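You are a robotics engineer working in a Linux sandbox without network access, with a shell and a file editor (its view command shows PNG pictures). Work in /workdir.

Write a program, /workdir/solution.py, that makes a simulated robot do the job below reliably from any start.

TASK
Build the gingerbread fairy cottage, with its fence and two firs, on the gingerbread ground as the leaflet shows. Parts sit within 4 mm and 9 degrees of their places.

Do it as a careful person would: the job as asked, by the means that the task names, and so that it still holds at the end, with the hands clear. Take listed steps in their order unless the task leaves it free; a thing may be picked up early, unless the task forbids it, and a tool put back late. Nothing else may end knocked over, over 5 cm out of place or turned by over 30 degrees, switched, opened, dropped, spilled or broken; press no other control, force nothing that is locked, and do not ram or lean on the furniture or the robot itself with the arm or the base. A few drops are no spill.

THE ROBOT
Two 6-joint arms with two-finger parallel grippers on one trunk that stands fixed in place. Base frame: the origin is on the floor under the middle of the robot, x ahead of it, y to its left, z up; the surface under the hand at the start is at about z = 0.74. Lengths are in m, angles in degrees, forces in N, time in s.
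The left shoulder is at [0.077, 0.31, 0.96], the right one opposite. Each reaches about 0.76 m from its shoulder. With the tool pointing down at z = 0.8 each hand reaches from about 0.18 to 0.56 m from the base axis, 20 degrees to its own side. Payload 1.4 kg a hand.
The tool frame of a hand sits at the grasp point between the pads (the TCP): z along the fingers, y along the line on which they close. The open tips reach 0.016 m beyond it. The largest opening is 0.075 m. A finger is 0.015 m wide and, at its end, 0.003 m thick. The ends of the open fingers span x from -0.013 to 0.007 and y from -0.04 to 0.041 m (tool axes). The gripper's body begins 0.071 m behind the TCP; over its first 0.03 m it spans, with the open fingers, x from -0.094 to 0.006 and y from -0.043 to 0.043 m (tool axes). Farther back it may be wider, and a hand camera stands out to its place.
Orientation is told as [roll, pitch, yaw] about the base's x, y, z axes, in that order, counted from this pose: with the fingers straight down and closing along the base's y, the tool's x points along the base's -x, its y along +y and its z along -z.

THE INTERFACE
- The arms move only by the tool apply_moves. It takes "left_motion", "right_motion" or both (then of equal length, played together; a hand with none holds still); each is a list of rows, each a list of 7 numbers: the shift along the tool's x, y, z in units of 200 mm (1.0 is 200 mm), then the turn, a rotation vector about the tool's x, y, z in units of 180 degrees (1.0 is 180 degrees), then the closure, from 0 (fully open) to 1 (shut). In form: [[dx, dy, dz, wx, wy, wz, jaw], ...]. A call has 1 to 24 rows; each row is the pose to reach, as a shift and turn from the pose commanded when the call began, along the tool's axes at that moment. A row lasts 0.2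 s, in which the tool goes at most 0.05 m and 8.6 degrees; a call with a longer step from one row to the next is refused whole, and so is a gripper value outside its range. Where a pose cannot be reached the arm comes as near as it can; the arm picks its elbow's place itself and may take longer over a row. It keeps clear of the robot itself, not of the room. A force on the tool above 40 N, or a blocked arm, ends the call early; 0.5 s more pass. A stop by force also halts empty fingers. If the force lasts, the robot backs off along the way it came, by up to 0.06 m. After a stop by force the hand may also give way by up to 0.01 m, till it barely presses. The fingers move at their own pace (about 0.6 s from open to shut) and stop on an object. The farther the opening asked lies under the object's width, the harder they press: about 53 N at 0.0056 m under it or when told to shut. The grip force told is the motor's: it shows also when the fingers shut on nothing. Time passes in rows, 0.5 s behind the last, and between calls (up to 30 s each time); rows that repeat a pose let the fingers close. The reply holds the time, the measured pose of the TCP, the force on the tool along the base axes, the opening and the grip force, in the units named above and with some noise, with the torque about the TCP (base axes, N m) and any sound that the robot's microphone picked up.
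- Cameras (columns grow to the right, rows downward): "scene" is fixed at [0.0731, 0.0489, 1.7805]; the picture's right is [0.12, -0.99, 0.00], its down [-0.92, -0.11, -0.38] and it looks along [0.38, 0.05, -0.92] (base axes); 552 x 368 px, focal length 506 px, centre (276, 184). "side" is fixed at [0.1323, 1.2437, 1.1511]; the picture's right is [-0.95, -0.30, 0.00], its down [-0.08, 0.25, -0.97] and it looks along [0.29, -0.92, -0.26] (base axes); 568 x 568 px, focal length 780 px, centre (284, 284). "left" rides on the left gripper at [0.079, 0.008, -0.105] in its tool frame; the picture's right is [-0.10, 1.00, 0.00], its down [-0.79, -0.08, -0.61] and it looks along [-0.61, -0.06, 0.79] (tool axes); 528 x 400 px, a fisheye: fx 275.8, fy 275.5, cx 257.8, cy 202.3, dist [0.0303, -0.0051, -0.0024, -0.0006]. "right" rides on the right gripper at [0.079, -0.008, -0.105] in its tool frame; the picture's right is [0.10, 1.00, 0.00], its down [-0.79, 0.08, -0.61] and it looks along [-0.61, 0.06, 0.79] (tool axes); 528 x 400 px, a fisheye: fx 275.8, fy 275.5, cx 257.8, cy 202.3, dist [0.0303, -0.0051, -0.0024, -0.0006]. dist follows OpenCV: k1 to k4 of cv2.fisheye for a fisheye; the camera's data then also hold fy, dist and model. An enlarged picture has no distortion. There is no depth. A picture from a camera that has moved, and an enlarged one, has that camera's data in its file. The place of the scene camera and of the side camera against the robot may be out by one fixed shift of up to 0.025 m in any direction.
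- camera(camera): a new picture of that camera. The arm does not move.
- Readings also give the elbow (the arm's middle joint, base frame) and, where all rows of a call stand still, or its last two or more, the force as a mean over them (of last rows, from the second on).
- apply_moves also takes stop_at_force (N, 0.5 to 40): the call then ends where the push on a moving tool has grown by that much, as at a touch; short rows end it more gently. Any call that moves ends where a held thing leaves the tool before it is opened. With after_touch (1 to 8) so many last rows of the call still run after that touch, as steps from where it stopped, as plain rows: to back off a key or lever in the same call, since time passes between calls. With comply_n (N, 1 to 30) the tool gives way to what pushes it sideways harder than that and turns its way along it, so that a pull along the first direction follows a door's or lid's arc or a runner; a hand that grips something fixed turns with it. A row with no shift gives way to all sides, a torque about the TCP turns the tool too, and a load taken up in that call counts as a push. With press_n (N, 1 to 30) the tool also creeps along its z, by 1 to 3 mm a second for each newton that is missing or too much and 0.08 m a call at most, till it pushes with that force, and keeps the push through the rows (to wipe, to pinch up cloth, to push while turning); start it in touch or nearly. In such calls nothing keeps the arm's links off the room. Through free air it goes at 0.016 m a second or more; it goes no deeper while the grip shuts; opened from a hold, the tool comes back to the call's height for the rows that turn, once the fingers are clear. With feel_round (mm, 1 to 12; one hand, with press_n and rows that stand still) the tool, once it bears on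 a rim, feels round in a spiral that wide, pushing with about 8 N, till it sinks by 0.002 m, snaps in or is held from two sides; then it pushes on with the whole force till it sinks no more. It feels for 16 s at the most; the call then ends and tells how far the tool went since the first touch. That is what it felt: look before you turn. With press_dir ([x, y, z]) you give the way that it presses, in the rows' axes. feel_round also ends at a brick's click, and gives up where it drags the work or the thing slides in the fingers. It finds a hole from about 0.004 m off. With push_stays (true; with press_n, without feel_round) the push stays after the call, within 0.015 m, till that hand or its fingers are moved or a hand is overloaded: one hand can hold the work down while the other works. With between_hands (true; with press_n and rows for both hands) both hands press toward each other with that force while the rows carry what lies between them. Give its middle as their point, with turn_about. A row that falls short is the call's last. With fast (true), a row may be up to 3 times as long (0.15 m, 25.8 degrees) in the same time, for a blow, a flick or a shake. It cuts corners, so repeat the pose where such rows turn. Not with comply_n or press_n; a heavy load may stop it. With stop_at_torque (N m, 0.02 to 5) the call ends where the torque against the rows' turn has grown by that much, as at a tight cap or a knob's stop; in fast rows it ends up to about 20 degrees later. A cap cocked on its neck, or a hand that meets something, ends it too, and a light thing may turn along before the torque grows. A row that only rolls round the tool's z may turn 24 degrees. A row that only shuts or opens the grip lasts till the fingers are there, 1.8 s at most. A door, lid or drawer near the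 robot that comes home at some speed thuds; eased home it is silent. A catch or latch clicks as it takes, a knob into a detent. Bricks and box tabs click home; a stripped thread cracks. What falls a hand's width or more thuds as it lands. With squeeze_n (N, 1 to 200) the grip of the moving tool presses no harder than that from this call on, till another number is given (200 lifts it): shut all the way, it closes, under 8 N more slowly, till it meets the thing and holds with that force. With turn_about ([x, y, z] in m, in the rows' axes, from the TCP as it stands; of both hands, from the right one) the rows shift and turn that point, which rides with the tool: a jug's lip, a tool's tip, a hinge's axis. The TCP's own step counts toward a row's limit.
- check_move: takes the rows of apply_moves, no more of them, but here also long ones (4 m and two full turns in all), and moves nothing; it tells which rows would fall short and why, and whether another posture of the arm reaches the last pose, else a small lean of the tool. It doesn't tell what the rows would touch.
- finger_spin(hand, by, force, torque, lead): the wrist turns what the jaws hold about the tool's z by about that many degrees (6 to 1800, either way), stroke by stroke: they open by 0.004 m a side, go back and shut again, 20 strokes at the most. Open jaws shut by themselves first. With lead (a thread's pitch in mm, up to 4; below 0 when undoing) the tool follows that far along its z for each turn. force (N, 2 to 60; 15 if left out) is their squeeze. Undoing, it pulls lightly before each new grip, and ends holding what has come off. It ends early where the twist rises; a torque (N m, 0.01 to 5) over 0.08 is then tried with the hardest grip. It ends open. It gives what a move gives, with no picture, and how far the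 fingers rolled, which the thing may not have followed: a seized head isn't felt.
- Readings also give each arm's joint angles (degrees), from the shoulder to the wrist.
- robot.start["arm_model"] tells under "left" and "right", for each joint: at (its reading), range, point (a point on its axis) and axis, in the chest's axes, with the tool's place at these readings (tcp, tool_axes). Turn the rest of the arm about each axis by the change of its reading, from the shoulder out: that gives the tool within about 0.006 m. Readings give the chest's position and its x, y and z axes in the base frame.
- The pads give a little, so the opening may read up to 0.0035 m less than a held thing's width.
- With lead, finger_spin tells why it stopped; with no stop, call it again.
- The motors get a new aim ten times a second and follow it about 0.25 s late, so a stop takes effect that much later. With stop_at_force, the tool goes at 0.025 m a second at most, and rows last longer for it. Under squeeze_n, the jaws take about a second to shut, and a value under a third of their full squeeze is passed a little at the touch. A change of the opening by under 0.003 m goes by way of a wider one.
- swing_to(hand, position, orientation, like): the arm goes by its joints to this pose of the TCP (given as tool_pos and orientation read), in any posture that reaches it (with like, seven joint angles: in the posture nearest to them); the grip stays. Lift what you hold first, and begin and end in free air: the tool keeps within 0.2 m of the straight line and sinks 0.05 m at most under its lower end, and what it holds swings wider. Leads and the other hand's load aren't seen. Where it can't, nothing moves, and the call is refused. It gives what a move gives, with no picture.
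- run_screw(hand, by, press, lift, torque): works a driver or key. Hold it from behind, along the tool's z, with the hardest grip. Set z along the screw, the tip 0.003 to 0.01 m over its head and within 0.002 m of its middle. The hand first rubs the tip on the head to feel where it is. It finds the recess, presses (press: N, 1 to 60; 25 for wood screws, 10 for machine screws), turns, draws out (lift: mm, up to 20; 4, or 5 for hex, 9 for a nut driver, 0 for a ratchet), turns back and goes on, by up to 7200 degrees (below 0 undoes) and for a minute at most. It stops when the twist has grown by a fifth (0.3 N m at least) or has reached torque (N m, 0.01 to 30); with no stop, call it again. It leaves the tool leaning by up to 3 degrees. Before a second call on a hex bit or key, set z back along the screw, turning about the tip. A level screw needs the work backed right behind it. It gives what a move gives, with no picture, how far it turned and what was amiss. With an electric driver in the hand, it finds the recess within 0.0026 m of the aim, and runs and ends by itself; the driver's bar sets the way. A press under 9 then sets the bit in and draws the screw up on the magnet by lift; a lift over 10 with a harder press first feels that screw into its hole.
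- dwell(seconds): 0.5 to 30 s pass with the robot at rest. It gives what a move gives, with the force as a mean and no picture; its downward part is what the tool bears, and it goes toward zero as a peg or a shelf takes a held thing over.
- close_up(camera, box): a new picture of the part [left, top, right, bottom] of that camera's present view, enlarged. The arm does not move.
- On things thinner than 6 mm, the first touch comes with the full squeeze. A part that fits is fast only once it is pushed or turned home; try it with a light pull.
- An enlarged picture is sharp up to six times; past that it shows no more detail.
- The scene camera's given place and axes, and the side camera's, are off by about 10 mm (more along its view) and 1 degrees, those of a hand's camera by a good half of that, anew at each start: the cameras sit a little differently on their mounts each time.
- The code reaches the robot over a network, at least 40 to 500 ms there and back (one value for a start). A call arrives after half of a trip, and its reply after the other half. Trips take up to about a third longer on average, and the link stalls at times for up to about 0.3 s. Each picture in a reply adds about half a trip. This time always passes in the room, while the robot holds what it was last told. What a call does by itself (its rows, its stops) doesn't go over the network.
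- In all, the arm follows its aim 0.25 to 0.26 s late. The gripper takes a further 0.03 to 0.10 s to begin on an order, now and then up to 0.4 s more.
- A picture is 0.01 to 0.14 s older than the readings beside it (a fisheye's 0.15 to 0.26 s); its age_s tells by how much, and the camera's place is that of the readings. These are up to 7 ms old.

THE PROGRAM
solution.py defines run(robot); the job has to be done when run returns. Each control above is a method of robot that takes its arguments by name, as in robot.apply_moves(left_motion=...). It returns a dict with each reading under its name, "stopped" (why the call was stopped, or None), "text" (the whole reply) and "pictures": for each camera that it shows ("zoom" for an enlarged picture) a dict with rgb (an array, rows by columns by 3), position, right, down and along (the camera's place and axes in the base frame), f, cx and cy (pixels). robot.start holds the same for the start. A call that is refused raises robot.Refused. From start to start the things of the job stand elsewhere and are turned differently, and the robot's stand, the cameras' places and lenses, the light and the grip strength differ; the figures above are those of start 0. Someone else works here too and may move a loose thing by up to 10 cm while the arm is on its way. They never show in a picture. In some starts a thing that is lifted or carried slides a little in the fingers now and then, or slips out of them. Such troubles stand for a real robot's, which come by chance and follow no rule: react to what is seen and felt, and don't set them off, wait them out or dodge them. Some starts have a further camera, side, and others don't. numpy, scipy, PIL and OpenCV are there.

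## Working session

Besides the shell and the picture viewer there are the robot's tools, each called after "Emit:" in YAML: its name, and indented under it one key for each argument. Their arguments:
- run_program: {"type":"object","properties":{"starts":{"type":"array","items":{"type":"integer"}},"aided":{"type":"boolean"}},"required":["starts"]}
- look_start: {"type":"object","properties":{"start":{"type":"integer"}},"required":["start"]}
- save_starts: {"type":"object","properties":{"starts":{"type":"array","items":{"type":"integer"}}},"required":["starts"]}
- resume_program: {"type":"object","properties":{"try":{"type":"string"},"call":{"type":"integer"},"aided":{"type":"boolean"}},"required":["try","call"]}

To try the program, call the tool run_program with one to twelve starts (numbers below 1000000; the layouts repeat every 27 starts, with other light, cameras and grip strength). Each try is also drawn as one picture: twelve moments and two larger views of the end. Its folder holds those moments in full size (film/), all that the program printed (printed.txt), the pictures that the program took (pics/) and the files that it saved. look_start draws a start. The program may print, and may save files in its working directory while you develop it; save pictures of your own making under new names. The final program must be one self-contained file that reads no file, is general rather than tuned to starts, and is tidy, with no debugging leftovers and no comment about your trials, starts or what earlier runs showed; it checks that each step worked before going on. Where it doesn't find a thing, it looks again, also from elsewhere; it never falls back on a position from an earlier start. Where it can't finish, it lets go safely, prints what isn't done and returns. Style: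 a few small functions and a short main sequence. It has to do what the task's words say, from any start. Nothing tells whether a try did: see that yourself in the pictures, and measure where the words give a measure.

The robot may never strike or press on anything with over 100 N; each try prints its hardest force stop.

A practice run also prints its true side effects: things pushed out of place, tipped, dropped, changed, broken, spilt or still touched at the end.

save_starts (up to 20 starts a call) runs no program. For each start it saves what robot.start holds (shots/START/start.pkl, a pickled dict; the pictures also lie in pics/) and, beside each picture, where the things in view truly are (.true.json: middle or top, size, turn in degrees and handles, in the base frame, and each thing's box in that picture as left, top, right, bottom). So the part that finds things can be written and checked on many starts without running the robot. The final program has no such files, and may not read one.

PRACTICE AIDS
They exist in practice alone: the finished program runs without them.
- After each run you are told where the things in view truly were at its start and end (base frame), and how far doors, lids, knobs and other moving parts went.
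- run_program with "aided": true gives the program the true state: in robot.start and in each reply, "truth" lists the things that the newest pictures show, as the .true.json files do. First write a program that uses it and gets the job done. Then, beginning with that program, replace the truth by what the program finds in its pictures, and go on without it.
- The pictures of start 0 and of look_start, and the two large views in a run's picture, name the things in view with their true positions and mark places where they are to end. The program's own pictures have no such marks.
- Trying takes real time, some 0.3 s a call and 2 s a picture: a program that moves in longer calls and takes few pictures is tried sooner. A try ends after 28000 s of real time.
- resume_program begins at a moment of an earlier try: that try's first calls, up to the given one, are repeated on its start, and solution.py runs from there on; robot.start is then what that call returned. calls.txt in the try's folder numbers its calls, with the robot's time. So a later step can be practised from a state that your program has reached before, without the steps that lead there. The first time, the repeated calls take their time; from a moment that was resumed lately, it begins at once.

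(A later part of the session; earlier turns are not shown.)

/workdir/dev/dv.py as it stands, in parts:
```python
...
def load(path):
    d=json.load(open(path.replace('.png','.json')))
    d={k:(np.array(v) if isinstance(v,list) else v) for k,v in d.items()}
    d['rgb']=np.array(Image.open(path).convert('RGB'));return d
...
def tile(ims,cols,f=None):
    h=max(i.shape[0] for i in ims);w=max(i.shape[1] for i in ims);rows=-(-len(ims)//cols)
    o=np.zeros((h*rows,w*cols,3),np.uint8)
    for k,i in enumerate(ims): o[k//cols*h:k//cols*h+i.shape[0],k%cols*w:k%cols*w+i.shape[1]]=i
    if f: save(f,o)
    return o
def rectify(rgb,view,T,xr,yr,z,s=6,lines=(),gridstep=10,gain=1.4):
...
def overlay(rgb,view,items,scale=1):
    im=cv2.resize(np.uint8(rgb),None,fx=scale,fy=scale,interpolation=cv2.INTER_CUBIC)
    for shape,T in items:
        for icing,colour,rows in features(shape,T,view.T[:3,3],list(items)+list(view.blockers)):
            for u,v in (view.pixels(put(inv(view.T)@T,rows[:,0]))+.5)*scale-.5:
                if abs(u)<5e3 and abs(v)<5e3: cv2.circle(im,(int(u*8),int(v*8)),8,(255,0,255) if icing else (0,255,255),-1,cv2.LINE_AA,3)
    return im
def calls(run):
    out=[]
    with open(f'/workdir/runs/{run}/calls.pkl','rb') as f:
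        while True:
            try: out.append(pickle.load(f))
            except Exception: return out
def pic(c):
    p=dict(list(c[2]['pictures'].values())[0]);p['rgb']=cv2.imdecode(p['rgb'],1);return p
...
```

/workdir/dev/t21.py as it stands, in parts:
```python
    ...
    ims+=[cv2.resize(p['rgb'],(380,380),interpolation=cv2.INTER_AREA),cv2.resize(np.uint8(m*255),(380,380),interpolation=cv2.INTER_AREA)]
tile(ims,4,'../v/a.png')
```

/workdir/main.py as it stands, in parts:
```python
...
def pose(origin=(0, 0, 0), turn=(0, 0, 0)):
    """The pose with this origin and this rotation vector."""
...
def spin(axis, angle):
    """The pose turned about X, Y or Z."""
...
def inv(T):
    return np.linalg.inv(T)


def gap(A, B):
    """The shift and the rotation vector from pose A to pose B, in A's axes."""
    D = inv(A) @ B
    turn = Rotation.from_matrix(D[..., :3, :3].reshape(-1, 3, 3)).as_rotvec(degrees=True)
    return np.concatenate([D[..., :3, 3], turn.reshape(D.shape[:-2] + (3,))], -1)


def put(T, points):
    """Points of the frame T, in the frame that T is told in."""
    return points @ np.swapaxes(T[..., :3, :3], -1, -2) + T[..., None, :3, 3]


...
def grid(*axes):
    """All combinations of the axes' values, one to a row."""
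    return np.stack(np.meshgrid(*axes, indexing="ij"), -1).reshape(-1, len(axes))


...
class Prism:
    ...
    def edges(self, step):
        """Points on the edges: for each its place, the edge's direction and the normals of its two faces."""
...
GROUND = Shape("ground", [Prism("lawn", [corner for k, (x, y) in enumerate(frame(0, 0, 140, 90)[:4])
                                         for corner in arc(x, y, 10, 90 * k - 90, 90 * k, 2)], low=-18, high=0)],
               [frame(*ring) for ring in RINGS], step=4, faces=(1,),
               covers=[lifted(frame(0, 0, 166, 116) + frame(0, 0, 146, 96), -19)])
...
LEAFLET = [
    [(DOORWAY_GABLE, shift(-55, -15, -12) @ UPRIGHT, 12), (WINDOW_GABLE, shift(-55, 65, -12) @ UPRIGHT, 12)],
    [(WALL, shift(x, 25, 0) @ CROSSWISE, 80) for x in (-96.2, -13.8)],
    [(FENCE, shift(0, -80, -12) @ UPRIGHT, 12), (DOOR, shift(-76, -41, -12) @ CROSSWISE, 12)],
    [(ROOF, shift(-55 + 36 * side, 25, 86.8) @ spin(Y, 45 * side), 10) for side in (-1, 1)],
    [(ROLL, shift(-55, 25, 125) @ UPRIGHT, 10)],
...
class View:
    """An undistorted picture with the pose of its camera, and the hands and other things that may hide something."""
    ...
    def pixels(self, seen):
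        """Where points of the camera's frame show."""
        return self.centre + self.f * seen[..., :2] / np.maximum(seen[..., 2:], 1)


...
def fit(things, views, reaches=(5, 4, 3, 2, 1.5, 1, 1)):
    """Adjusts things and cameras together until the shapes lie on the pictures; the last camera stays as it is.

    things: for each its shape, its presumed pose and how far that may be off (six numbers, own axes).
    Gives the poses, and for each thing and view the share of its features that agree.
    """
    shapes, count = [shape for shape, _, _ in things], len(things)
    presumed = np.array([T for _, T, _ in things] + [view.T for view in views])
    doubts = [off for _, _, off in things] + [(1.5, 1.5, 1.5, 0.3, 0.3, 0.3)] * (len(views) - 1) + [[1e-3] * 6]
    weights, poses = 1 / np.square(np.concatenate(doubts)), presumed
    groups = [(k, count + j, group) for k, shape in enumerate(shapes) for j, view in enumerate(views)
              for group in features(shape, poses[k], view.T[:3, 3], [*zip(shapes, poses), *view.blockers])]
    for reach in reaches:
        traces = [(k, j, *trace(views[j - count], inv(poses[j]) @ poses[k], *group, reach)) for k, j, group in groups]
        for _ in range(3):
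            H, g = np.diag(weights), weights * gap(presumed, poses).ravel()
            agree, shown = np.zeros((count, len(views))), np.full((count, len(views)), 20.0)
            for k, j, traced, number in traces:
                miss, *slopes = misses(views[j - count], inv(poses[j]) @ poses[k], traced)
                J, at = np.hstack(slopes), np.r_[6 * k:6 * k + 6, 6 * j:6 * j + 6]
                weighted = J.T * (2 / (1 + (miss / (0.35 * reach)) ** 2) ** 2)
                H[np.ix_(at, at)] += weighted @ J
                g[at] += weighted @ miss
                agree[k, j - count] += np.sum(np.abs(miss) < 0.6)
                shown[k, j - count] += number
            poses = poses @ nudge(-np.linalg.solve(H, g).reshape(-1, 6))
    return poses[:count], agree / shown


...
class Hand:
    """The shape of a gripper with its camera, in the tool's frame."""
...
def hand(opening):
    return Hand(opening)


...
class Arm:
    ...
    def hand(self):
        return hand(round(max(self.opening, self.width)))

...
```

```bash
cd /workdir/runs; cut -c1-230 011_start8/log.txt | sed -n '/surveyed/,$p' | grep -v "^.*pose "; echo; grep -c . 011_start8/log.txt; grep "identify\|learnt\|surveyed" 011_start8/log.txt | cut -c1-70 | tr '\n' ';'
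```

```text
  56    152 cpu  42 STATE surveyed
  58    156 cpu  42 measure True [58] doorway gable [0.73] moved [ 1.6  0.1 -1.3  0.2  0.4 -0. ]
  58    156 cpu  43 plan doorway gable  left w7 tips [-9.9 92.8  0. ] z [ 0.26 -0.97  0.  ] cost 0.8;
  60    159 cpu  43 measure True [58, 60] doorway gable [0.71 0.82] moved [-1.5 -0.9 -0.9 -0.  -0.3 -0.1]
  63    166 cpu  43   stroke passed 1.8 tool [ 0.4 -0.7  1.8  0.1 -0.  -0.1] F [-1.3, -0.5, -0.7]
  64    168 cpu  43   jaws 0 -> 4.7 30.5
  70    182 cpu  45 measure True [69, 70] doorway gable [0.36 0.44] moved [-0.5  3.5 -1.1  1.1  0.2  0.4] ground [0.74 0.86] moved [-0.3 -0.9 -0.5  0.2 -0.   0. ]
  72    188 cpu  45   stroke passed 5.9 load [-0.3 -5.9 -0.2  0.2  0.2 -0.1] F [-0.9, 0.9, 0.4]
  73    191 cpu  45   push_home True [-1.5  1.1 -0.8  0.1 -0.2 -0.6] F [-0.3, 0.1, 2.4]
  74    192 cpu  45   jaws 22 -> 21.7 0.1
  77    194 cpu  46 measure True [76, 77] doorway gable [0.42 0.48] moved [ 0.8  0.1  0.7 -0.8  0.2  0.6] ground [0.71 0.84] moved [-1.6  0.4 -0.2 -0.   0.2  0.1]
  77    194 cpu  46 seated doorway gable True [ 1.4  1.2  0.4 -0.6 -0.1  0.2]
  77    194 cpu  46 STATE built doorway gable
  79    198 cpu  46 measure True [79] window gable [0.53] moved [-3.1  1.1  0.   2.4  1.1 -1.6]
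  79    198 cpu  47 plan window gable  left w7 tips [12.  87.6  0. ] z [-0.5  -0.87  0.  ] cost 1.0;
  83    211 cpu  48 measure True [79, 83] window gable [0.56 0.3 ] moved [ 0.6 -0.2 -0.  -0.3 -0.4 -0.3]
  86    218 cpu  48   stroke passed 1.2 tool [-0.9 -0.5  1.2  0.2 -0.1 -0.1] F [-2.0, -0.2, 0.6]
  87    220 cpu  48   jaws 0 -> 4.5 30.6
  93    235 cpu  50 measure True [92, 93] window gable [0.37 0.36] moved [ 1.6  2.7  0.2 -1.1 -0.8  1.3] ground [0.75 0.81] moved [ 1.2  0.4  0.6  0.1 -0.1  0.2]
  95    241 cpu  50   stroke passed 0.1 load [ 1.  -0.1  1.  -0.2  0.2  0.1] F [-0.4, 0.7, 2.2]
  96    244 cpu  50   stroke passed 0.1 load [ 0.8 -0.1  0.7  0.1  0.1  0.2] F [1.5, 1.0, 2.9]
  97    247 cpu  50   stroke passed 0.2 load [ 0.4 -0.2  0.1 -0.1 -0.1  0. ] F [1.2, 1.3, 3.9]
  98    250 cpu  50   stroke passed 0.1 load [ 1.  -0.1 -0.8  0.2  0.1  0.1] F [0.9, 1.5, 2.3]
 101    252 cpu  51 measure True [100, 101] window gable [0.38 0.47] moved [ 0.3 -0.4 -0.2  0.4 -0.1  0.3] ground [0.6 0.8] moved [ 1.3 -0.9  0.6 -0.1 -0.1 -0.2]
 103    258 cpu  51   stroke passed 6.6 load [ 1.2 -6.7  0.  -0.2 -0.1  0.3] F [0.8, 0.9, 1.4]
 104    260 cpu  51   push_home True [-1.1  0.2  0.6 -0.2 -0.1 -0.4] F [1.6, 1.3, 1.6]
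 105    262 cpu  51   jaws 21 -> 21.1 0.1
 108    264 cpu  51 measure True [107, 108] window gable [0.34 0.49] moved [ 0.7  1.1  0.  -0.6  0.6  0.1] ground [0.66 0.79] moved [-2.1  0.5 -0.1  0.1  0.1  0.2]
 108    264 cpu  51 seated window gable True [-2.2  1.3  0.2 -0.7  0.2 -0.3]
 108    264 cpu  51 STATE built window gable
 110    269 cpu  52 measure True [110] wall [0.59] moved [-1.7  4.5  0.4 -2.2  0.4 -0.4]
 110    269 cpu  53 plan wall  left w7 tips [-1.9 37.3  0. ] z [ 0.26 -0.97  0.  ] cost 2.5;
 113    276 cpu  53 measure True [110, 113] wall [0.62 0.48] moved [ 0.5 -2.5  2.3  0.5 -0.4 -0.9]
 116    282 cpu  53   stroke passed 2.5 tool [-0.1  0.4  2.5  0.1  0.1 -0.1] F [-4.6, -2.6, 0.7]
 117    284 cpu  53   jaws 0 -> 4.1 35.4
 122    294 cpu  55 measure True [121, 122] wall [0.55 0.33] moved [ 2.5  0.6 -1.2 -0.1  0.4  1.3] ground [0.74 0.75] moved [ 1.5  0.4  0.1 -0.2 -0.2 -0.4]
 124    300 cpu  55   stroke passed 6.8 load [-0.9 -6.8 -1.1  0.2  0.1 -0.5] F [-3.4, 1.0, -0.6]
 130    315 cpu  55   push_home True [ 1.1  0.9 -0.6  0.2  0.1  0.1] F [1.3, -0.2, 1.1]
 131    316 cpu  55   jaws 21 -> 20.9 0.1
 134    318 cpu  55 measure True [133, 134] wall [0.51 0.39] moved [ 0.2 -1.7  2.5 -3.3 -0.9 -0.3] ground [0.57 0.73] moved [ 0.  -0.4 -0.6  0.2  0.1  0. ]
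 134    318 cpu  55 seated wall True [ 1.9 -0.4  1.9 -3.2 -0.8 -0.4]
 134    318 cpu  55 STATE built wall
 136    322 cpu  56 measure True [136] wall [0.68] moved [-1.4  1.1  2.7 -0.1  0.2 -0.5]
 136    322 cpu  56 plan wall  left w7 tips [-1.9 37.3  0. ] z [ 0.26 -0.97  0.  ] cost 3.6;
 139    332 cpu  57 measure True [136, 139] wall [0.68 0.85] moved [ 0.6 -0.2 -1.5  0.   0.1 -0. ]
 142    338 cpu  57   stroke passed 0.9 tool [ 1.1  0.5  0.9 -0.4  0.   0.3] F [-1.8, -0.3, 0.4]
 143    340 cpu  57   jaws 0 -> 4.4 30.4
 148    351 cpu  59 measure True [147, 148] wall [0.7  0.33] moved [ 2.   2.3 -1.1 -0.1  0.5  0.3] ground [0.71 0.82] moved [ 0.2  0.3  0.6 -0.2  0.1  0.2]
 150    357 cpu  59   stroke passed 4.9 load [-1.1 -4.9 -0.7  0.2  0.1 -0.4] F [-2.8, 2.0, -1.1]
 156    371 cpu  59   push_home True [-0.9  0.5 -0.  -0.1 -0.1  0. ] F [-0.3, 0.8, 2.0]
 157    372 cpu  59   jaws 21 -> 21.4 0.0
 160    374 cpu  59 measure True [159, 160] wall [0.5 0.4] moved [-0.2 -0.8  0.2 -0.2  0.8 -0.2] ground [0.68 0.73] moved [-0.3 -0.3  0.   0.1 -0.  -0. ]
 160    374 cpu  59 seated wall True [-0.8 -0.3  0.3 -0.3  0.7 -0.3]
 160    374 cpu  59 STATE built wall
 162    383 cpu  59 end

70
  32     98 cpu  31 STATE learnt;  50    139 cpu  36 identify doorway gable True left 3;  52    144 cpu  38 identify window gable True left 2;  54    149 cpu  40 identify wall True left 1;  56    152 cpu  42 identify wall True left 0;  56    152 cpu  42 STATE surveyed;
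```

```bash
cd /workdir/runs; cut -c1-230 011_start0/log.txt | sed -n '/surveyed/,$p' | head -34; echo;  cut -c1-230 011_start7/log.txt | sed -n '/surveyed/,$p' | head -14; grep -i "sound\|crack\|snap" 011_start7/calls.txt | head -3
```

```text
  55    160 cpu  46 STATE surveyed
  57    164 cpu  46 measure True [57] doorway gable [0.69] moved [ 2.1  0.8 -1.7 -0.3  0.2  0.1]
  57    164 cpu  47 plan doorway gable  left w7 tips [-12.   87.6   0. ] z [ 0.5  -0.87  0.  ] cost 0.8;
  59    171 cpu  47 measure True [57, 59] doorway gable [0.7 0.4] moved [-0.  -0.7 -0.7  0.1 -0.3  0. ]
  62    178 cpu  47   stroke passed 1.1 tool [ 0.9 -0.3  1.1  0.  -0.1  0.1] F [-1.7, 0.0, 0.4]
  63    180 cpu  47   jaws 0 -> 4.5 28.0
  68    192 cpu  49 measure True [67, 68] doorway gable [0.49 0.56] moved [-1.4  4.7  1.8  0.1 -3.7  0.5] ground [0.77 0.81] moved [-1.5 -0.3  0.1  0.1 -0.3 -0.1]
  70    198 cpu  50   stroke passed -0.5 load [ 0.   0.5 -1.2  0.1  0.1  0.1] F [-2.1, 1.2, 5.2]
  71    202 cpu  50   stroke passed -0.5 load [-0.3  0.5  0.5  0.1 -0.2  0.1] F [-1.8, 0.2, 4.1]
  72    205 cpu  50   stroke passed -0.7 load [-0.   0.7 -0.4  0.2 -0.1  0.2] F [-1.7, 0.4, 3.3]
  73    209 cpu  50   stroke passed 0.0 load [0.6 0.1 0.8 0.1 0.  0.2] F [-0.3, -0.1, 4.5]
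  76    211 cpu  50 measure True [75, 76] doorway gable [0.56 0.61] moved [-0.3  0.2 -0.3 -0.3  0.3  0.1] ground [0.72 0.78] moved [-0.4 -0.3  0.2 -0.   0.  -0. ]
  78    217 cpu  50   stroke passed -0.6 load [-0.1  0.6  0.1 -0.1  0.1 -0.3] F [-1.8, 0.8, 4.7]
  79    220 cpu  50   stroke passed -0.6 load [-0.3  0.5 -0.3 -0.1  0.2 -0.1] F [-1.2, 1.0, 4.0]
  80    224 cpu  50   stroke passed -0.3 load [ 0.1  0.4 -0.5  0.  -0.1  0.1] F [-0.7, -0.2, 3.8]
  81    227 cpu  50   stroke passed -0.8 load [-0.5  0.7 -0.2  0.1 -0.1 -0.2] F [-0.8, -0.2, 4.0]
  84    229 cpu  51 measure True [83, 84] doorway gable [0.57 0.64] moved [ 0.1  0.  -0.2 -0.2  0.1  0.2] ground [0.73 0.77] moved [ 0.4  0.3  0.   0.  -0.   0. ]
  86    236 cpu  51   stroke passed -0.2 load [ 0.4  0.3  0.5  0.1 -0.1  0.2] F [-1.3, 0.8, 3.8]
  87    239 cpu  51   stroke passed -0.2 load [-0.6  0.2  0.2  0.1  0.1 -0.1] F [-1.2, 0.2, 4.5]
  88    242 cpu  51   stroke passed -0.3 load [ 0.4  0.4 -0.3 -0.   0.2  0. ] F [-0.7, 0.2, 3.7]
  89    245 cpu  51   stroke passed -0.3 load [ 0.4  0.3 -0.1 -0.1 -0.2  0. ] F [-1.0, 0.7, 3.7]
  92    247 cpu  51 measure True [91, 92] doorway gable [0.61 0.59] moved [-0.   0.  -0.5 -0.5  0.7  0.3] ground [0.73 0.75] moved [-0.3 -0.5 -0.4  0.   0.  -0. ]
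  94    254 cpu  51   stroke passed -0.6 load [-0.8  0.6 -0.2 -0.   0.2 -0. ] F [-1.7, -0.4, 3.9]
  95    257 cpu  51   stroke passed -0.6 load [ 0.2  0.6  0.4 -0.2  0.  -0. ] F [-1.1, 0.8, 5.0]
  96    261 cpu  51   stroke passed -0.6 load [ 0.4  0.6 -0.7  0.2  0.3  0.2] F [-1.3, 0.0, 3.6]
  97    264 cpu  51   stroke passed -0.7 load [-0.2  0.7  0.5 -0.1 -0.1 -0. ] F [-1.0, 1.1, 4.8]
  98    266 cpu  51 insert TROUBLE the doorway gable does not go in
  98    266 cpu  52 plan doorway gable  left w6 tips [-10.5  81.5  -0.1] z [ 0.48 -0.87 -0.04] cost 1.0;
 103    276 cpu  53 measure True [102, 103] doorway gable [0.56 0.65] moved [-0.2  0.1  0.3  0.  -0.4  0.1] ground [0.59 0.77] moved [ 0.1  0.2 -0.  -0.  -0.   0. ]
 105    283 cpu  53   stroke passed -0.6 load [ 0.1  0.6 -0.4  0.1  0.2  0.2] F [-1.4, 1.5, 3.9]
 106    286 cpu  53   stroke passed -1.1 load [-1.2  1.  -0.2  0.  -0.3 -0.2] F [-1.3, 2.1, 2.9]
 107    290 cpu  53   stroke passed -0.7 load [ 0.4  0.8 -0.6  0.1 -0.   0. ] F [-1.3, 0.5, 2.9]
 108    293 cpu  53   stroke passed -0.6 load [-0.4  0.6 -0.1 -0.2 -0.1  0. ] F [-0.4, 0.6, 5.8]
 111    295 cpu  54 measure True [110, 111] doorway gable [0.57 0.6 ] moved [-0.  -0.1 -0.3 -0.2  0.4 -0. ] ground [0.6  0.75] moved [-0.1 -0.2  0.2  0.1 -0.  -0. ]

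  61    156 cpu  48 STATE surveyed
  63    159 cpu  48 measure True [63] doorway gable [0.72] moved [ 0.3  1.6 -0.5  0.1  0.1 -0. ]
  63    159 cpu  49 plan doorway gable  left w72 tips [ 0.  90.3 -1.2] z [-0.   -0.89  0.45] cost 4.0;
  65    165 cpu  50 measure True [63, 65] doorway gable [0.72 0.67] moved [-0.1 -0.3  1.6 -0.4 -0.2 -0.1]
  68    170 cpu  50   stroke passed 0.3 tool [ 0.8 -0.   0.3 -0.1  0.1 -0.2] F [-1.6, -0.7, -1.7]
  69    172 cpu  50   jaws 0 -> 62.8 29.2
  74    182 cpu  53 measure False [73, 74] doorway gable [0.39 0.16] moved [ 0.  0.  0.  0. -0.  0.] ground [0.75 0.77] moved [ 0. -0.  0. -0. -0. -0.]
  74    182 cpu  53 insert TROUBLE the doorway gable cannot be made out over its place
  74    182 cpu  54 plan doorway gable  left w57 tips [ 0.  89.6 -1.8] z [-0.   -0.89  0.45] cost 1.0;
  79    195 cpu  57 measure False [78, 79] doorway gable [0.27 0.18] moved [ 0.  0. -0.  0.  0. -0.] ground [0.81 0.77] moved [ 0. -0.  0. -0. -0. -0.]
  79    195 cpu  57 insert TROUBLE the doorway gable cannot be made out over its place
  79    195 cpu  57 plan doorway gable  left w57 tips [ 0.  89.6 -1.8] z [-0.   -0.89  0.45] cost 0.8;
  84    207 cpu  60 measure False [83, 84] doorway gable [0.3  0.19] moved [ 0.  0. -0.  0. -0. -0.] ground [0.87 0.8 ] moved [ 0. -0.  0. -0. -0. -0.]
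  84    207 cpu  60 insert TROUBLE the doorway gable cannot be made out over its place
```

```bash
cd /workdir/dev && cat >> dv.py <<'E'
SH={s.name:s for st in LEAFLET for s,_,_ in st};SH['ground']=GROUND
def meas(run):
    out={}
    with open(f'/workdir/runs/{run}/meas.pkl','rb') as f:
        while True:
            try: m=pickle.load(f);out[m['n']]=m
            except Exception: return out
def mviews(C,m):
    out=[]
    for call,T,rng,bl in m['views']:
        p=pic(C[call]);v=View(p,T,T[:3,3]+T[:3,2]*rng,[(SH[s] if isinstance(s,str) else hand(s),U) for s,U in bl]);v.rgb=p['rgb'];out.append(v)
    return out
def show(run,ns,f='/workdir/v/a.png',size=None,lines=True,cols=4):
    C=calls(run);MS=meas(run);ims=[]
    for n in ns:
        m=MS[n]
        for v in mviews(C,m):
            im=overlay(v.rgb,v,[(SH[s],T) for s,T in zip(m['names'],m['after'])]) if lines else v.rgb
            ims.append(cv2.resize(im,(size,size),interpolation=cv2.INTER_AREA) if size else im)
    return tile(ims,cols,f) if f else ims
E
python3 - <<'E'
from dv import *
ims=show('011_start0',[84],f=None,lines=False)+show('011_start7',[74],f=None,lines=False)
C=calls('011_start8');H=pickle.load(open('../runs/011_start8/hand.pkl','rb'))
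for call,T,Th,w in H:
    p=pic(C[call]);v=View(p,T,Th[:3,3],[]);im=p['rgb'].copy()
    for u in v.pixels(put(inv(T)@Th,np.r_[grid((-7,7),(-w/2,w/2,-w/2-3,w/2+3),(16,)),Hand.corners])): cv2.circle(im,tuple(int(x) for x in u),2,(255,0,0),-1)
    ims.append(im)
tile([cv2.resize(i,(440,440),interpolation=cv2.INTER_AREA) for i in ims],3,'../v/a.png')
E
```

```text
(no output)
```

View /workdir/v/a.png

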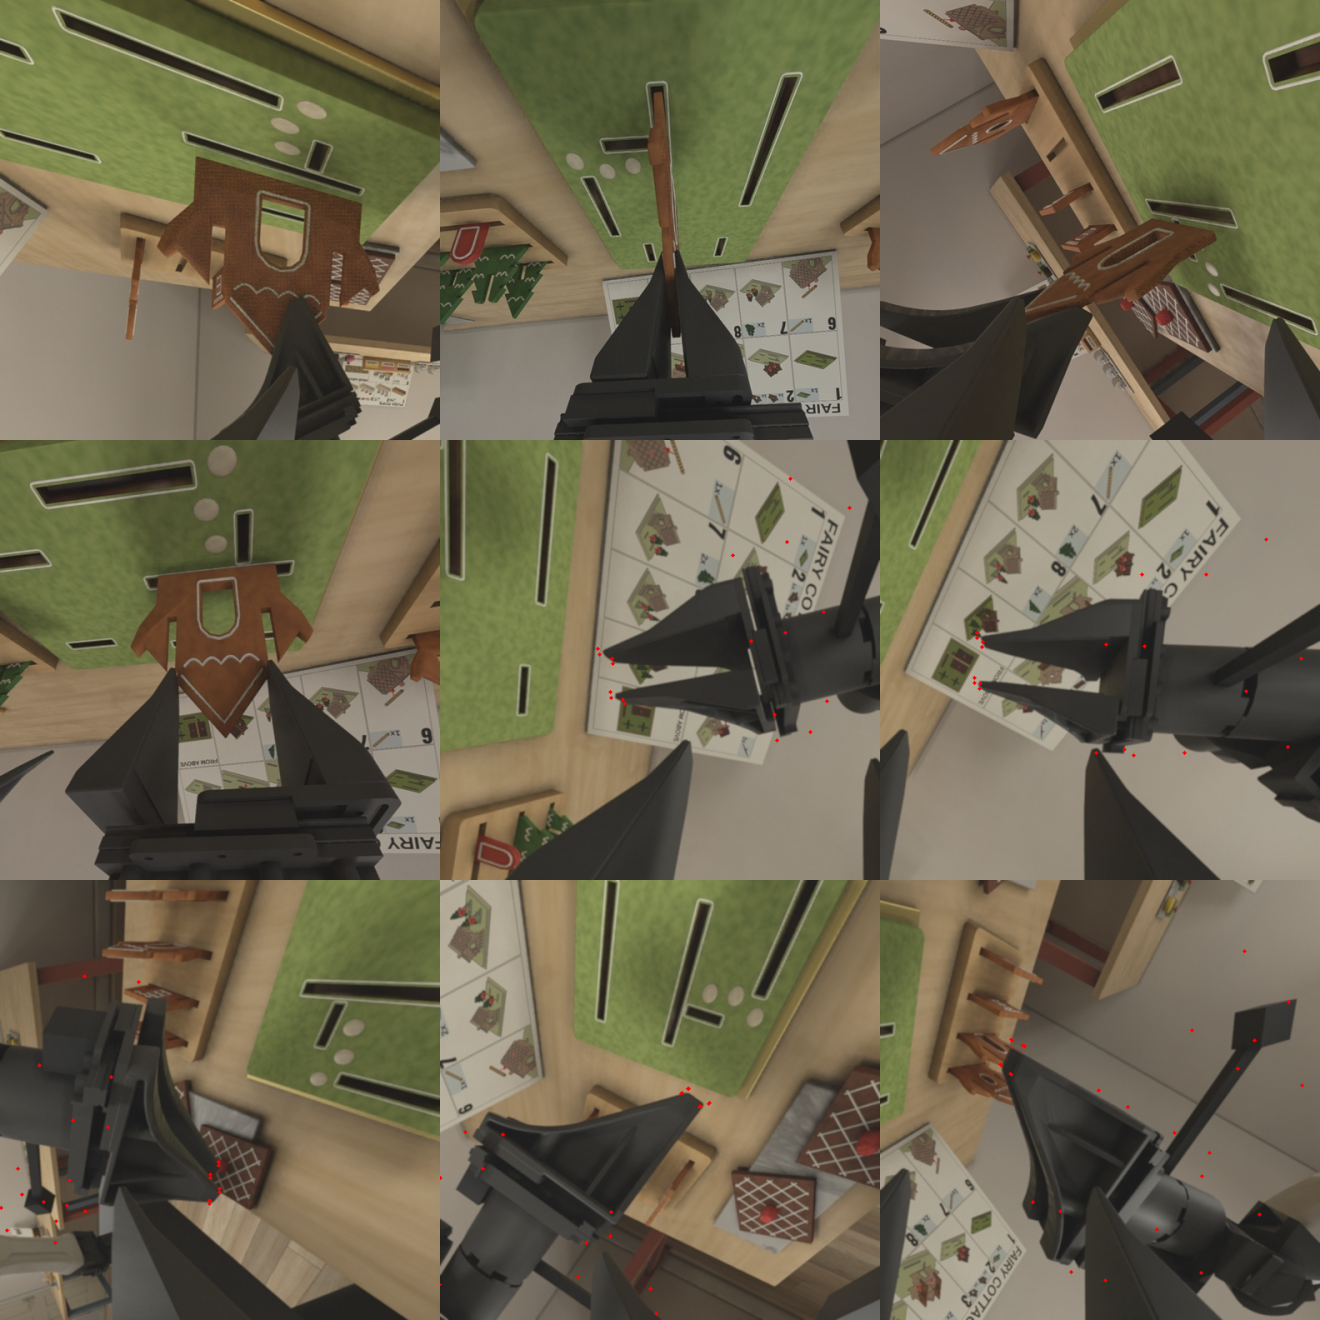

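```bash
cd /workdir/dev && python3 - <<'E'
from dv import *
C=calls('011_start7');std=set(C[3][2])
for i,(n,kw,d) in enumerate(C):
    if 66<=i<=78 and n=='apply_moves': print(i,d['t'],d['left_width'],d['left_finger_force'],d['left_contact_force'],{k:v for k,v in d.items() if k not in std and 'allow' not in k})
for r in ('011_start7','011_start0','011_start8'):
    print({k for n,kw,d in calls(r) for k in d})
print(C[74][2]['truth'][:3])
ims=show('011_start7',[65,74],f=None,lines=False)
a=[cv2.resize(ims[3][200:400,160:360],(600,600),interpolation=cv2.INTER_CUBIC),cv2.resize(ims[2][220:460,80:320],(600,600),interpolation=cv2.INTER_CUBIC)]
o=show('011_start0',[84],f=None,lines=False);C0=calls('011_start0');m=meas('011_start0')[84];V=mviews(C0,m)
for v,box in zip(V,((120,400,190,470),(70,330,140,400))):
    im=overlay(v.rgb,v,[(SH[s],T) for s,T in zip(m['names'],m['after'])],3);a.append(cv2.resize(im[box[0]*3:box[1]*3,box[2]*3:box[3]*3],(600,600),interpolation=cv2.INTER_AREA))
tile([np.clip(i*1.5,0,255) for i in a],2,'../v/a.png')
E
```

```text
66 166.1 0.0748 0.1 [-3.3, -1.4, 0.6] {}
67 167.5 0.0748 0.0 [1.3, 0.3, 0.6] {}
68 170.5 0.0748 0.0 [-1.6, -0.7, -1.7] {}
69 171.9 0.0628 29.2 [6.6, 2.1, 1.7] {'left_mean force': [-0.99, 0.15, 0.61], 'right_mean force': [0.25, -0.06, -0.1]}
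70 173.5 0.057 30.4 [6.5, 1.2, -0.8] {}
71 176.7 0.0549 30.4 [1.6, -0.7, -0.2] {}
72 182.0 0.0549 30.7 [2.1, 0.0, -1.1] {}
75 189.4 0.0549 30.0 [2.0, -0.2, 0.4] {}
76 190.4 0.0549 30.5 [0.8, -0.1, -0.1] {'left_mean force': [1.68, -0.48, -0.61], 'right_mean force': [0.27, 0.08, -0.6]}
77 195.1 0.0549 29.9 [0.0, 0.4, -1.0] {}
{'1.64 times; it has an f, cx and cy of its own', 'right_finger_force', '1.37 times; it has an f, cx and cy of its own', '1.55 times; it has an f, cx and cy of its own', '1.18 times; it has an f, cx and cy of its own', '1.90 times; it has an f, cx and cy of its own', 'left_orientation', '2.43 times; it has an f, cx and cy of its own', 'left_tool_pos', '1.70 times; it has an f, cx and cy of its own', 'right_moment', 'right_tool_pos', 'left_mean force', '1.54 times; it has an f, cx and cy of its own', 'right_contact_force', 'right_width', '1.67 times; it has an f, cx and cy of its own', '1.68 times; it has an f, cx and cy of its own', '1.51 times; it has an f, cx and cy of its own', 'truth', 't', 'right_joint angles', '1.77 times; it has an f, cx and cy of its own', '1.61 times; it has an f, cx and cy of its own', 'left_finger_force', 'chest axes', 'pictures', 'right_mean force', 'left_width', '1.34 times; it has an f, cx and cy of its own', '0.74 times; it has an f, cx and cy of its own', '1.48 times; it has an f, cx and cy of its own', '1.27 times; it has an f, cx and cy of its own', 'stopped', '1.46 times; it has an f, cx and cy of its own', '1.40 times; it has an f, cx and cy of its own', '1.75 times; it has an f, cx and cy of its own', "left joints allow a turn about the tool's z of", 'arm_model', '1.85 times; it has an f, cx and cy of its own', '2.59 times; it has an f, cx and cy of its own', 'chest position', "right joints allow a turn about the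 tool's z of", '1.58 times; it has an f, cx and cy of its own', '1.91 times; it has an f, cx and cy of its own', 'right_orientation', 'left_joint angles', 'text', 'left_contact_force', '0.99 times; it has an f, cx and cy of its own', 'left_elbow', '1.31 times; it has an f, cx and cy of its own', 'right_elbow', '1.98 times; it has an f, cx and cy of its own', '1.41 times; it has an f, cx and cy of its own', '2.89 times; it has an f, cx and cy of its own', '2.27 times; it has an f, cx and cy of its own', 'left_moment', '1.97 times; it has an f, cx and cy of its own'}
{'right_finger_force', '2.57 times; it has an f, cx and cy of its own', '1.57 times; it has an f, cx and cy of its own', '1.66 times; it has an f, cx and cy of its own', '1.90 times; it has an f, cx and cy of its own', 'left_orientation', '1.65 times; it has an f, cx and cy of its own', '1.23 times; it has an f, cx and cy of its own', 'left_tool_pos', 'right_moment', '1.96 times; it has an f, cx and cy of its own', 'right_tool_pos', 'left_mean force', '1.06 times; it has an f, cx and cy of its own', 'right_contact_force', '1.84 times; it has an f, cx and cy of its own', 'right_width', '1.68 times; it has an f, cx and cy of its own', '1.51 times; it has an f, cx and cy of its own', '1.71 times; it has an f, cx and cy of its own', 'truth', 't', 'right_joint angles', 'left_finger_force', '1.44 times; it has an f, cx and cy of its own', 'chest axes', '1.82 times; it has an f, cx and cy of its own', 'pictures', '1.89 times; it has an f, cx and cy of its own', 'left_width', 'right_mean force', '1.62 times; it has an f, cx and cy of its own', '2.49 times; it has an f, cx and cy of its own', '1.02 times; it has an f, cx and cy of its own', '1.34 times; it has an f, cx and cy of its own', '1.69 times; it has an f, cx and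 cy of its own', 'stopped', '1.40 times; it has an f, cx and cy of its own', "left joints allow a turn about the tool's z of", 'arm_model', '1.03 times; it has an f, cx and cy of its own', '1.85 times; it has an f, cx and cy of its own', '1.72 times; it has an f, cx and cy of its own', 'chest position', "right joints allow a turn about the tool's z of", '1.59 times; it has an f, cx and cy of its own', '1.95 times; it has an f, cx and cy of its own', '1.83 times; it has an f, cx and cy of its own', '1.63 times; it has an f, cx and cy of its own', 'right_orientation', 'left_joint angles', '1.86 times; it has an f, cx and cy of its own', 'text', 'left_contact_force', '1.08 times; it has an f, cx and cy of its own', '1.49 times; it has an f, cx and cy of its own', 'left_elbow', 'right_elbow', '1.05 times; it has an f, cx and cy of its own', '1.39 times; it has an f, cx and cy of its own', '1.04 times; it has an f, cx and cy of its own', '1.76 times; it has an f, cx and cy of its own', 'left_moment', '1.43 times; it has an f, cx and cy of its own'}
{'1.50 times; it has an f, cx and cy of its own', '1.28 times; it has an f, cx and cy of its own', '1.64 times; it has an f, cx and cy of its own', '2.07 times; it has an f, cx and cy of its own', 'right_finger_force', '1.37 times; it has an f, cx and cy of its own', '1.55 times; it has an f, cx and cy of its own', 'left_orientation', '1.87 times; it has an f, cx and cy of its own', '2.00 times; it has an f, cx and cy of its own', 'left_tool_pos', '1.70 times; it has an f, cx and cy of its own', 'right_moment', '2.01 times; it has an f, cx and cy of its own', 'right_tool_pos', '1.32 times; it has an f, cx and cy of its own', 'left_mean force', '1.99 times; it has an f, cx and cy of its own', 'right_contact_force', '1.84 times; it has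 an f, cx and cy of its own', 'right_width', '1.16 times; it has an f, cx and cy of its own', '1.22 times; it has an f, cx and cy of its own', '1.42 times; it has an f, cx and cy of its own', '1.51 times; it has an f, cx and cy of its own', '1.71 times; it has an f, cx and cy of its own', 'truth', 't', 'right_joint angles', '1.74 times; it has an f, cx and cy of its own', 'left_finger_force', '1.44 times; it has an f, cx and cy of its own', 'chest axes', 'pictures', 'right_mean force', 'left_width', '2.13 times; it has an f, cx and cy of its own', '1.10 times; it has an f, cx and cy of its own', '1.48 times; it has an f, cx and cy of its own', 'stopped', '1.46 times; it has an f, cx and cy of its own', '1.40 times; it has an f, cx and cy of its own', "left joints allow a turn about the tool's z of", 'arm_model', '1.25 times; it has an f, cx and cy of its own', 'chest position', "right joints allow a turn about the tool's z of", '2.71 times; it has an f, cx and cy of its own', '2.10 times; it has an f, cx and cy of its own', '1.83 times; it has an f, cx and cy of its own', '1.63 times; it has an f, cx and cy of its own', 'right_orientation', 'left_joint angles', '1.20 times; it has an f, cx and cy of its own', 'text', 'left_contact_force', 'left_elbow', 'right_elbow', '1.14 times; it has an f, cx and cy of its own', 'left_moment', '2.58 times; it has an f, cx and cy of its own', '1.53 times; it has an f, cx and cy of its own'}
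[{'name': 'gingerbread ground', 'centre': [0.495, 0.099, 0.751], 'size': [0.32, 0.22, 0.022], 'yaw': -95.0, 'tilt': 0, 'foot_top_z': [0.74, 0.762]}, {'name': 'doorway gable', 'centre': [0.481, 0.155, 0.834], 'size': [0.156, 0.007, 0.13], 'yaw': -95.0, 'tilt': 4, 'foot_top_z': [0.769, 0.9]}, {'name': 'window gable', 'centre': [0.618, 0.429, 0.811], 'size': [0.156, 0.007, 0.13], 'yaw': -88.0, 'tilt': 4, 'foot_top_z': [0.746, 0.876]}]
```

View /workdir/v/a.png

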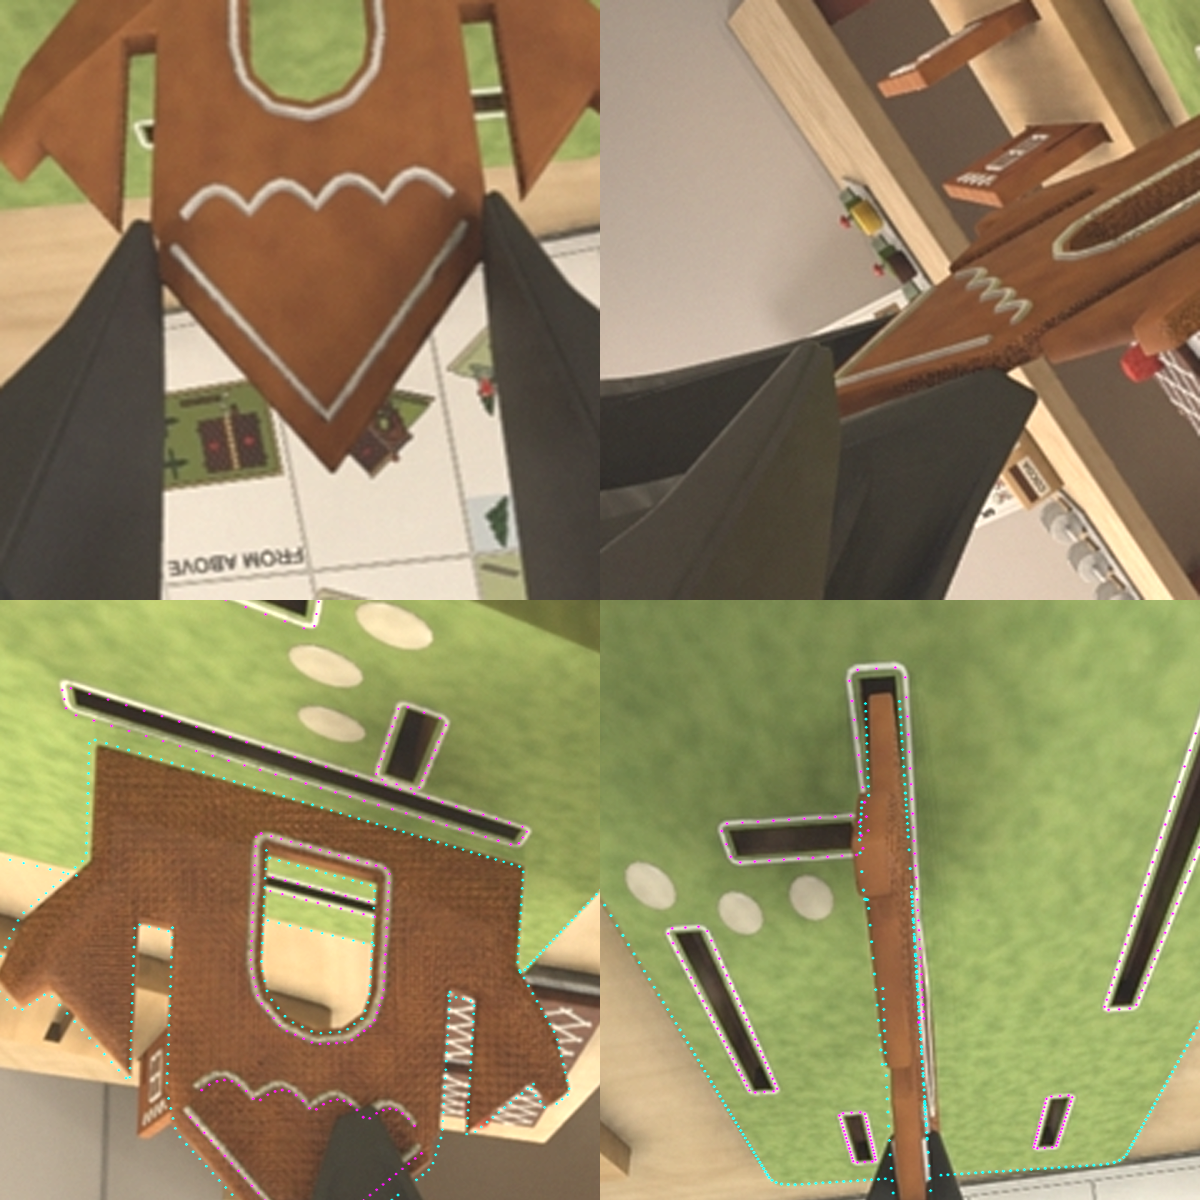

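```bash
cd /workdir/dev && cat >> dv.py <<'E'
import inspect
def fitall(things,views,**k):
    src=inspect.getsource(M.fit).replace('return poses[:count], agree / shown','return poses, agree / shown');g=dict(vars(M));exec(src,g);return g['fit'](things,views,**k)
def refit(run,n,C=None,**k):
    C=C or calls(run);m=meas(run)[n];V=mviews(C,m);S=[SH[s] for s in m['names']]
    P,ag=fitall([(s,T,(6,6,6,4,4,4)) for s,T in zip(S,m['after'])],V,**k)
    return S,P,V,ag
E
python3 - <<'E'
from dv import *
run='011_start0';C=calls(run);MS=meas(run);place=LEAFLET[0][0][1]
for n in list(MS)[2:30:3]:
    m=MS[n];rel=inv(m['after'][1])@m['after'][0];t={x['name']:x for x in C[n][2]['truth']}
    g=t['gingerbread ground'];d=put(inv(pose(np.array(g['centre'])*1e3)@spin(Z,g['yaw'])),np.array([t['doorway gable']['centre']])*1e3)[0]-(0,0,11)
    S,P,V,ag=refit(run,n,C);singles=[]
    for v in V:
        Q,a=fit([(s,v.T@inv(P[2+V.index(v)])@T,(6,6,6,4,4,4)) for s,T in zip(S,P)],[v]);singles.append(put(inv(Q[1])@Q[0],np.array([[0,0,0.]]))[0])
    print(n,'mid',put(rel,S[0].middle[None])[0],'true',d,g['yaw'],'foot',rel[:3,3],'obs',singles[0],'own',singles[1],'cam',gap(V[0].T,P[2]))
S,P,V,ag=refit(run,84,C);ims=[]
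for k,v in enumerate(V):
    v.T=P[2+k];im=overlay(v.rgb,v,list(zip(S,P)),6)
    for x in (-58,58):
        u=(v.pixels(put(inv(v.T)@P[0],np.array([[x,-4,0.]])))[0]*6).astype(int).clip(200,2968);ims.append(np.clip(im[u[1]-200:u[1]+200,u[0]-200:u[0]+200]*1.5,0,255))
tile(ims,4,'../v/a.png');print(P[0][:3,0])
E
```

```text
68 mid [-59.02 -15.42  77.15] true [-59.62 -13.49  76.  ] -9.0 foot [-59.72 -15.09  12.66] obs [-60.54 -10.4   11.62] own [-61.67 -15.46  13.4 ] cam [ 0.97  1.16 -0.81  0.2   0.06 -0.48]
92 mid [-57.36 -11.95  73.96] true [-57.13 -10.06  73.  ] -9.0 foot [-57.84 -12.27   9.46] obs [-58.73  -7.88   8.69] own [-56.01 -12.44   9.  ] cam [ 1.48  2.06 -1.19  0.24  0.12 -0.42]
119 mid [-57.43 -12.89  72.21] true [-56.97 -11.05  71.  ] -9.0 foot [-58.14 -12.     7.72] obs [-58.46  -7.85   7.03] own [-55.95 -12.21   7.11] cam [ 0.69  1.57 -3.06 -0.09 -0.04 -0.32]
146 mid [-58.21 -11.66  72.85] true [-57.96 -11.21  72.  ] -9.0 foot [-59.55 -11.11   8.37] obs [-60.31  -8.18   7.81] own [-57.59 -12.59   9.  ] cam [-0.18  1.69 -1.18  0.2   0.   -0.14]
174 mid [-57.38 -14.03  71.73] true [-59.   -11.32  70.  ] -8.0 foot [-58.95 -13.67   7.25] obs [-60.94  -8.91   6.07] own [-58.83 -13.74   5.61] cam [-0.23  1.03  0.36  0.13  0.19 -0.16]
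198 mid [-58.61 -13.    72.43] true [-60.13 -10.47  71.  ] -8.0 foot [-59.43 -12.83   7.93] obs [-61.48  -8.01   6.85] own [-60.92 -12.61   7.35] cam [-0.31  1.07  0.09  0.13  0.23 -0.23]
225 mid [-57.29 -14.97  73.19] true [-57.87 -12.17  72.  ] -8.0 foot [-58.08 -14.87   8.7 ] obs [-59.49 -10.3    7.72] own [-58.08 -14.81   9.54] cam [ 0.16  1.52 -0.74  0.15  0.03 -0.2 ]
252 mid [-57.54 -13.4   73.22] true [-59.   -11.32  72.  ] -8.0 foot [-58.41 -13.37   8.73] obs [-60.27  -8.63   7.76] own [-59.52 -13.08   7.12] cam [ 0.45  1.88 -0.57  0.28  0.16 -0.3 ]
279 mid [-57.21 -14.04  73.22] true [-57.87 -12.17  72.  ] -8.0 foot [-58.45 -13.32   8.74] obs [-59.97  -8.94   7.84] own [-58.52 -13.3    6.42] cam [-0.15  2.07 -0.24  0.12  0.15 -0.22]
303 mid [-58.09 -13.22  71.75] true [-59.   -11.32  71.  ] -8.0 foot [-59.5  -12.43   7.27] obs [-61.08  -8.28   6.57] own [-59.56 -12.69   7.83] cam [ 0.18  1.29  0.36  0.14  0.1  -0.19]
[ 0.99 -0.14 -0.  ]
```

View /workdir/v/a.png

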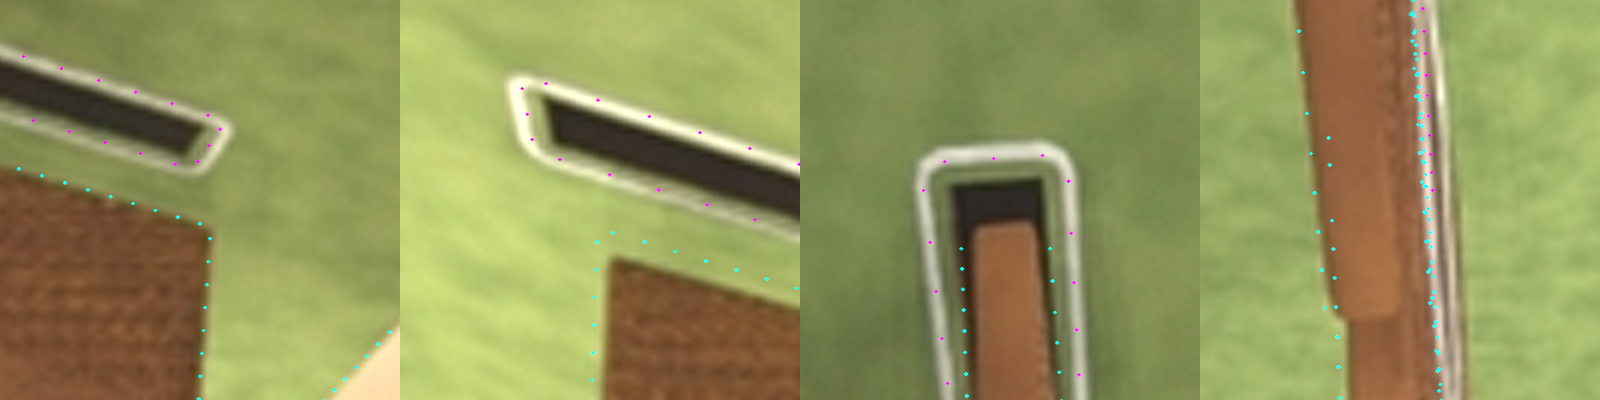

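```bash
cd /workdir/dev && python3 - <<'E'
from dv import *
ims=[]
for run,n in (('011_start0',84),('011_start8',70)):
    C=calls(run);S,P,V,ag=refit(run,n,C);v=V[0];v.T=P[2]
    Q,a=fit([(s,T,(10,10,10,4,4,4)) for s,T in zip(S,P)],[v],reaches=(5,4,3,2,1.5,1,1,1));print(run,a.ravel(),gap(P[0],Q[0]),gap(P[1],Q[1]),v.f,v.range,v.centre)
    face=3.5*np.sign(put(inv(Q[0]),v.T[None,:3,3])[0,2])
    L=[r[0][:2] for r in S[0].edges[0] if r[0][2]==face]+[r[0][:2] for r in S[0].icing if r[0][2]*face>0]
    ims.append(rectify(v.rgb,v,Q[0],(-82,82),(-8,132),face,s=4.5,lines=L,gridstep=0,gain=1.6))
tile(ims,2,'../v/a.png')
E
```

```text
011_start0 [0.82 0.74] [-0.57 -0.42 -3.51  1.11  2.81 -0.39] [ 0.17 -0.56  0.28 -0.04  0.06  0.13] 449.3 319.80539465570035 [493.5 505. ]
011_start8 [0.39 0.73] [-3.88 -3.01 -2.28 -0.63  0.17  0.05] [ 2.2  -1.34  2.1  -0.43 -0.27  0.28] 587.7 351.27163198036794 [322.8 510.4]
```

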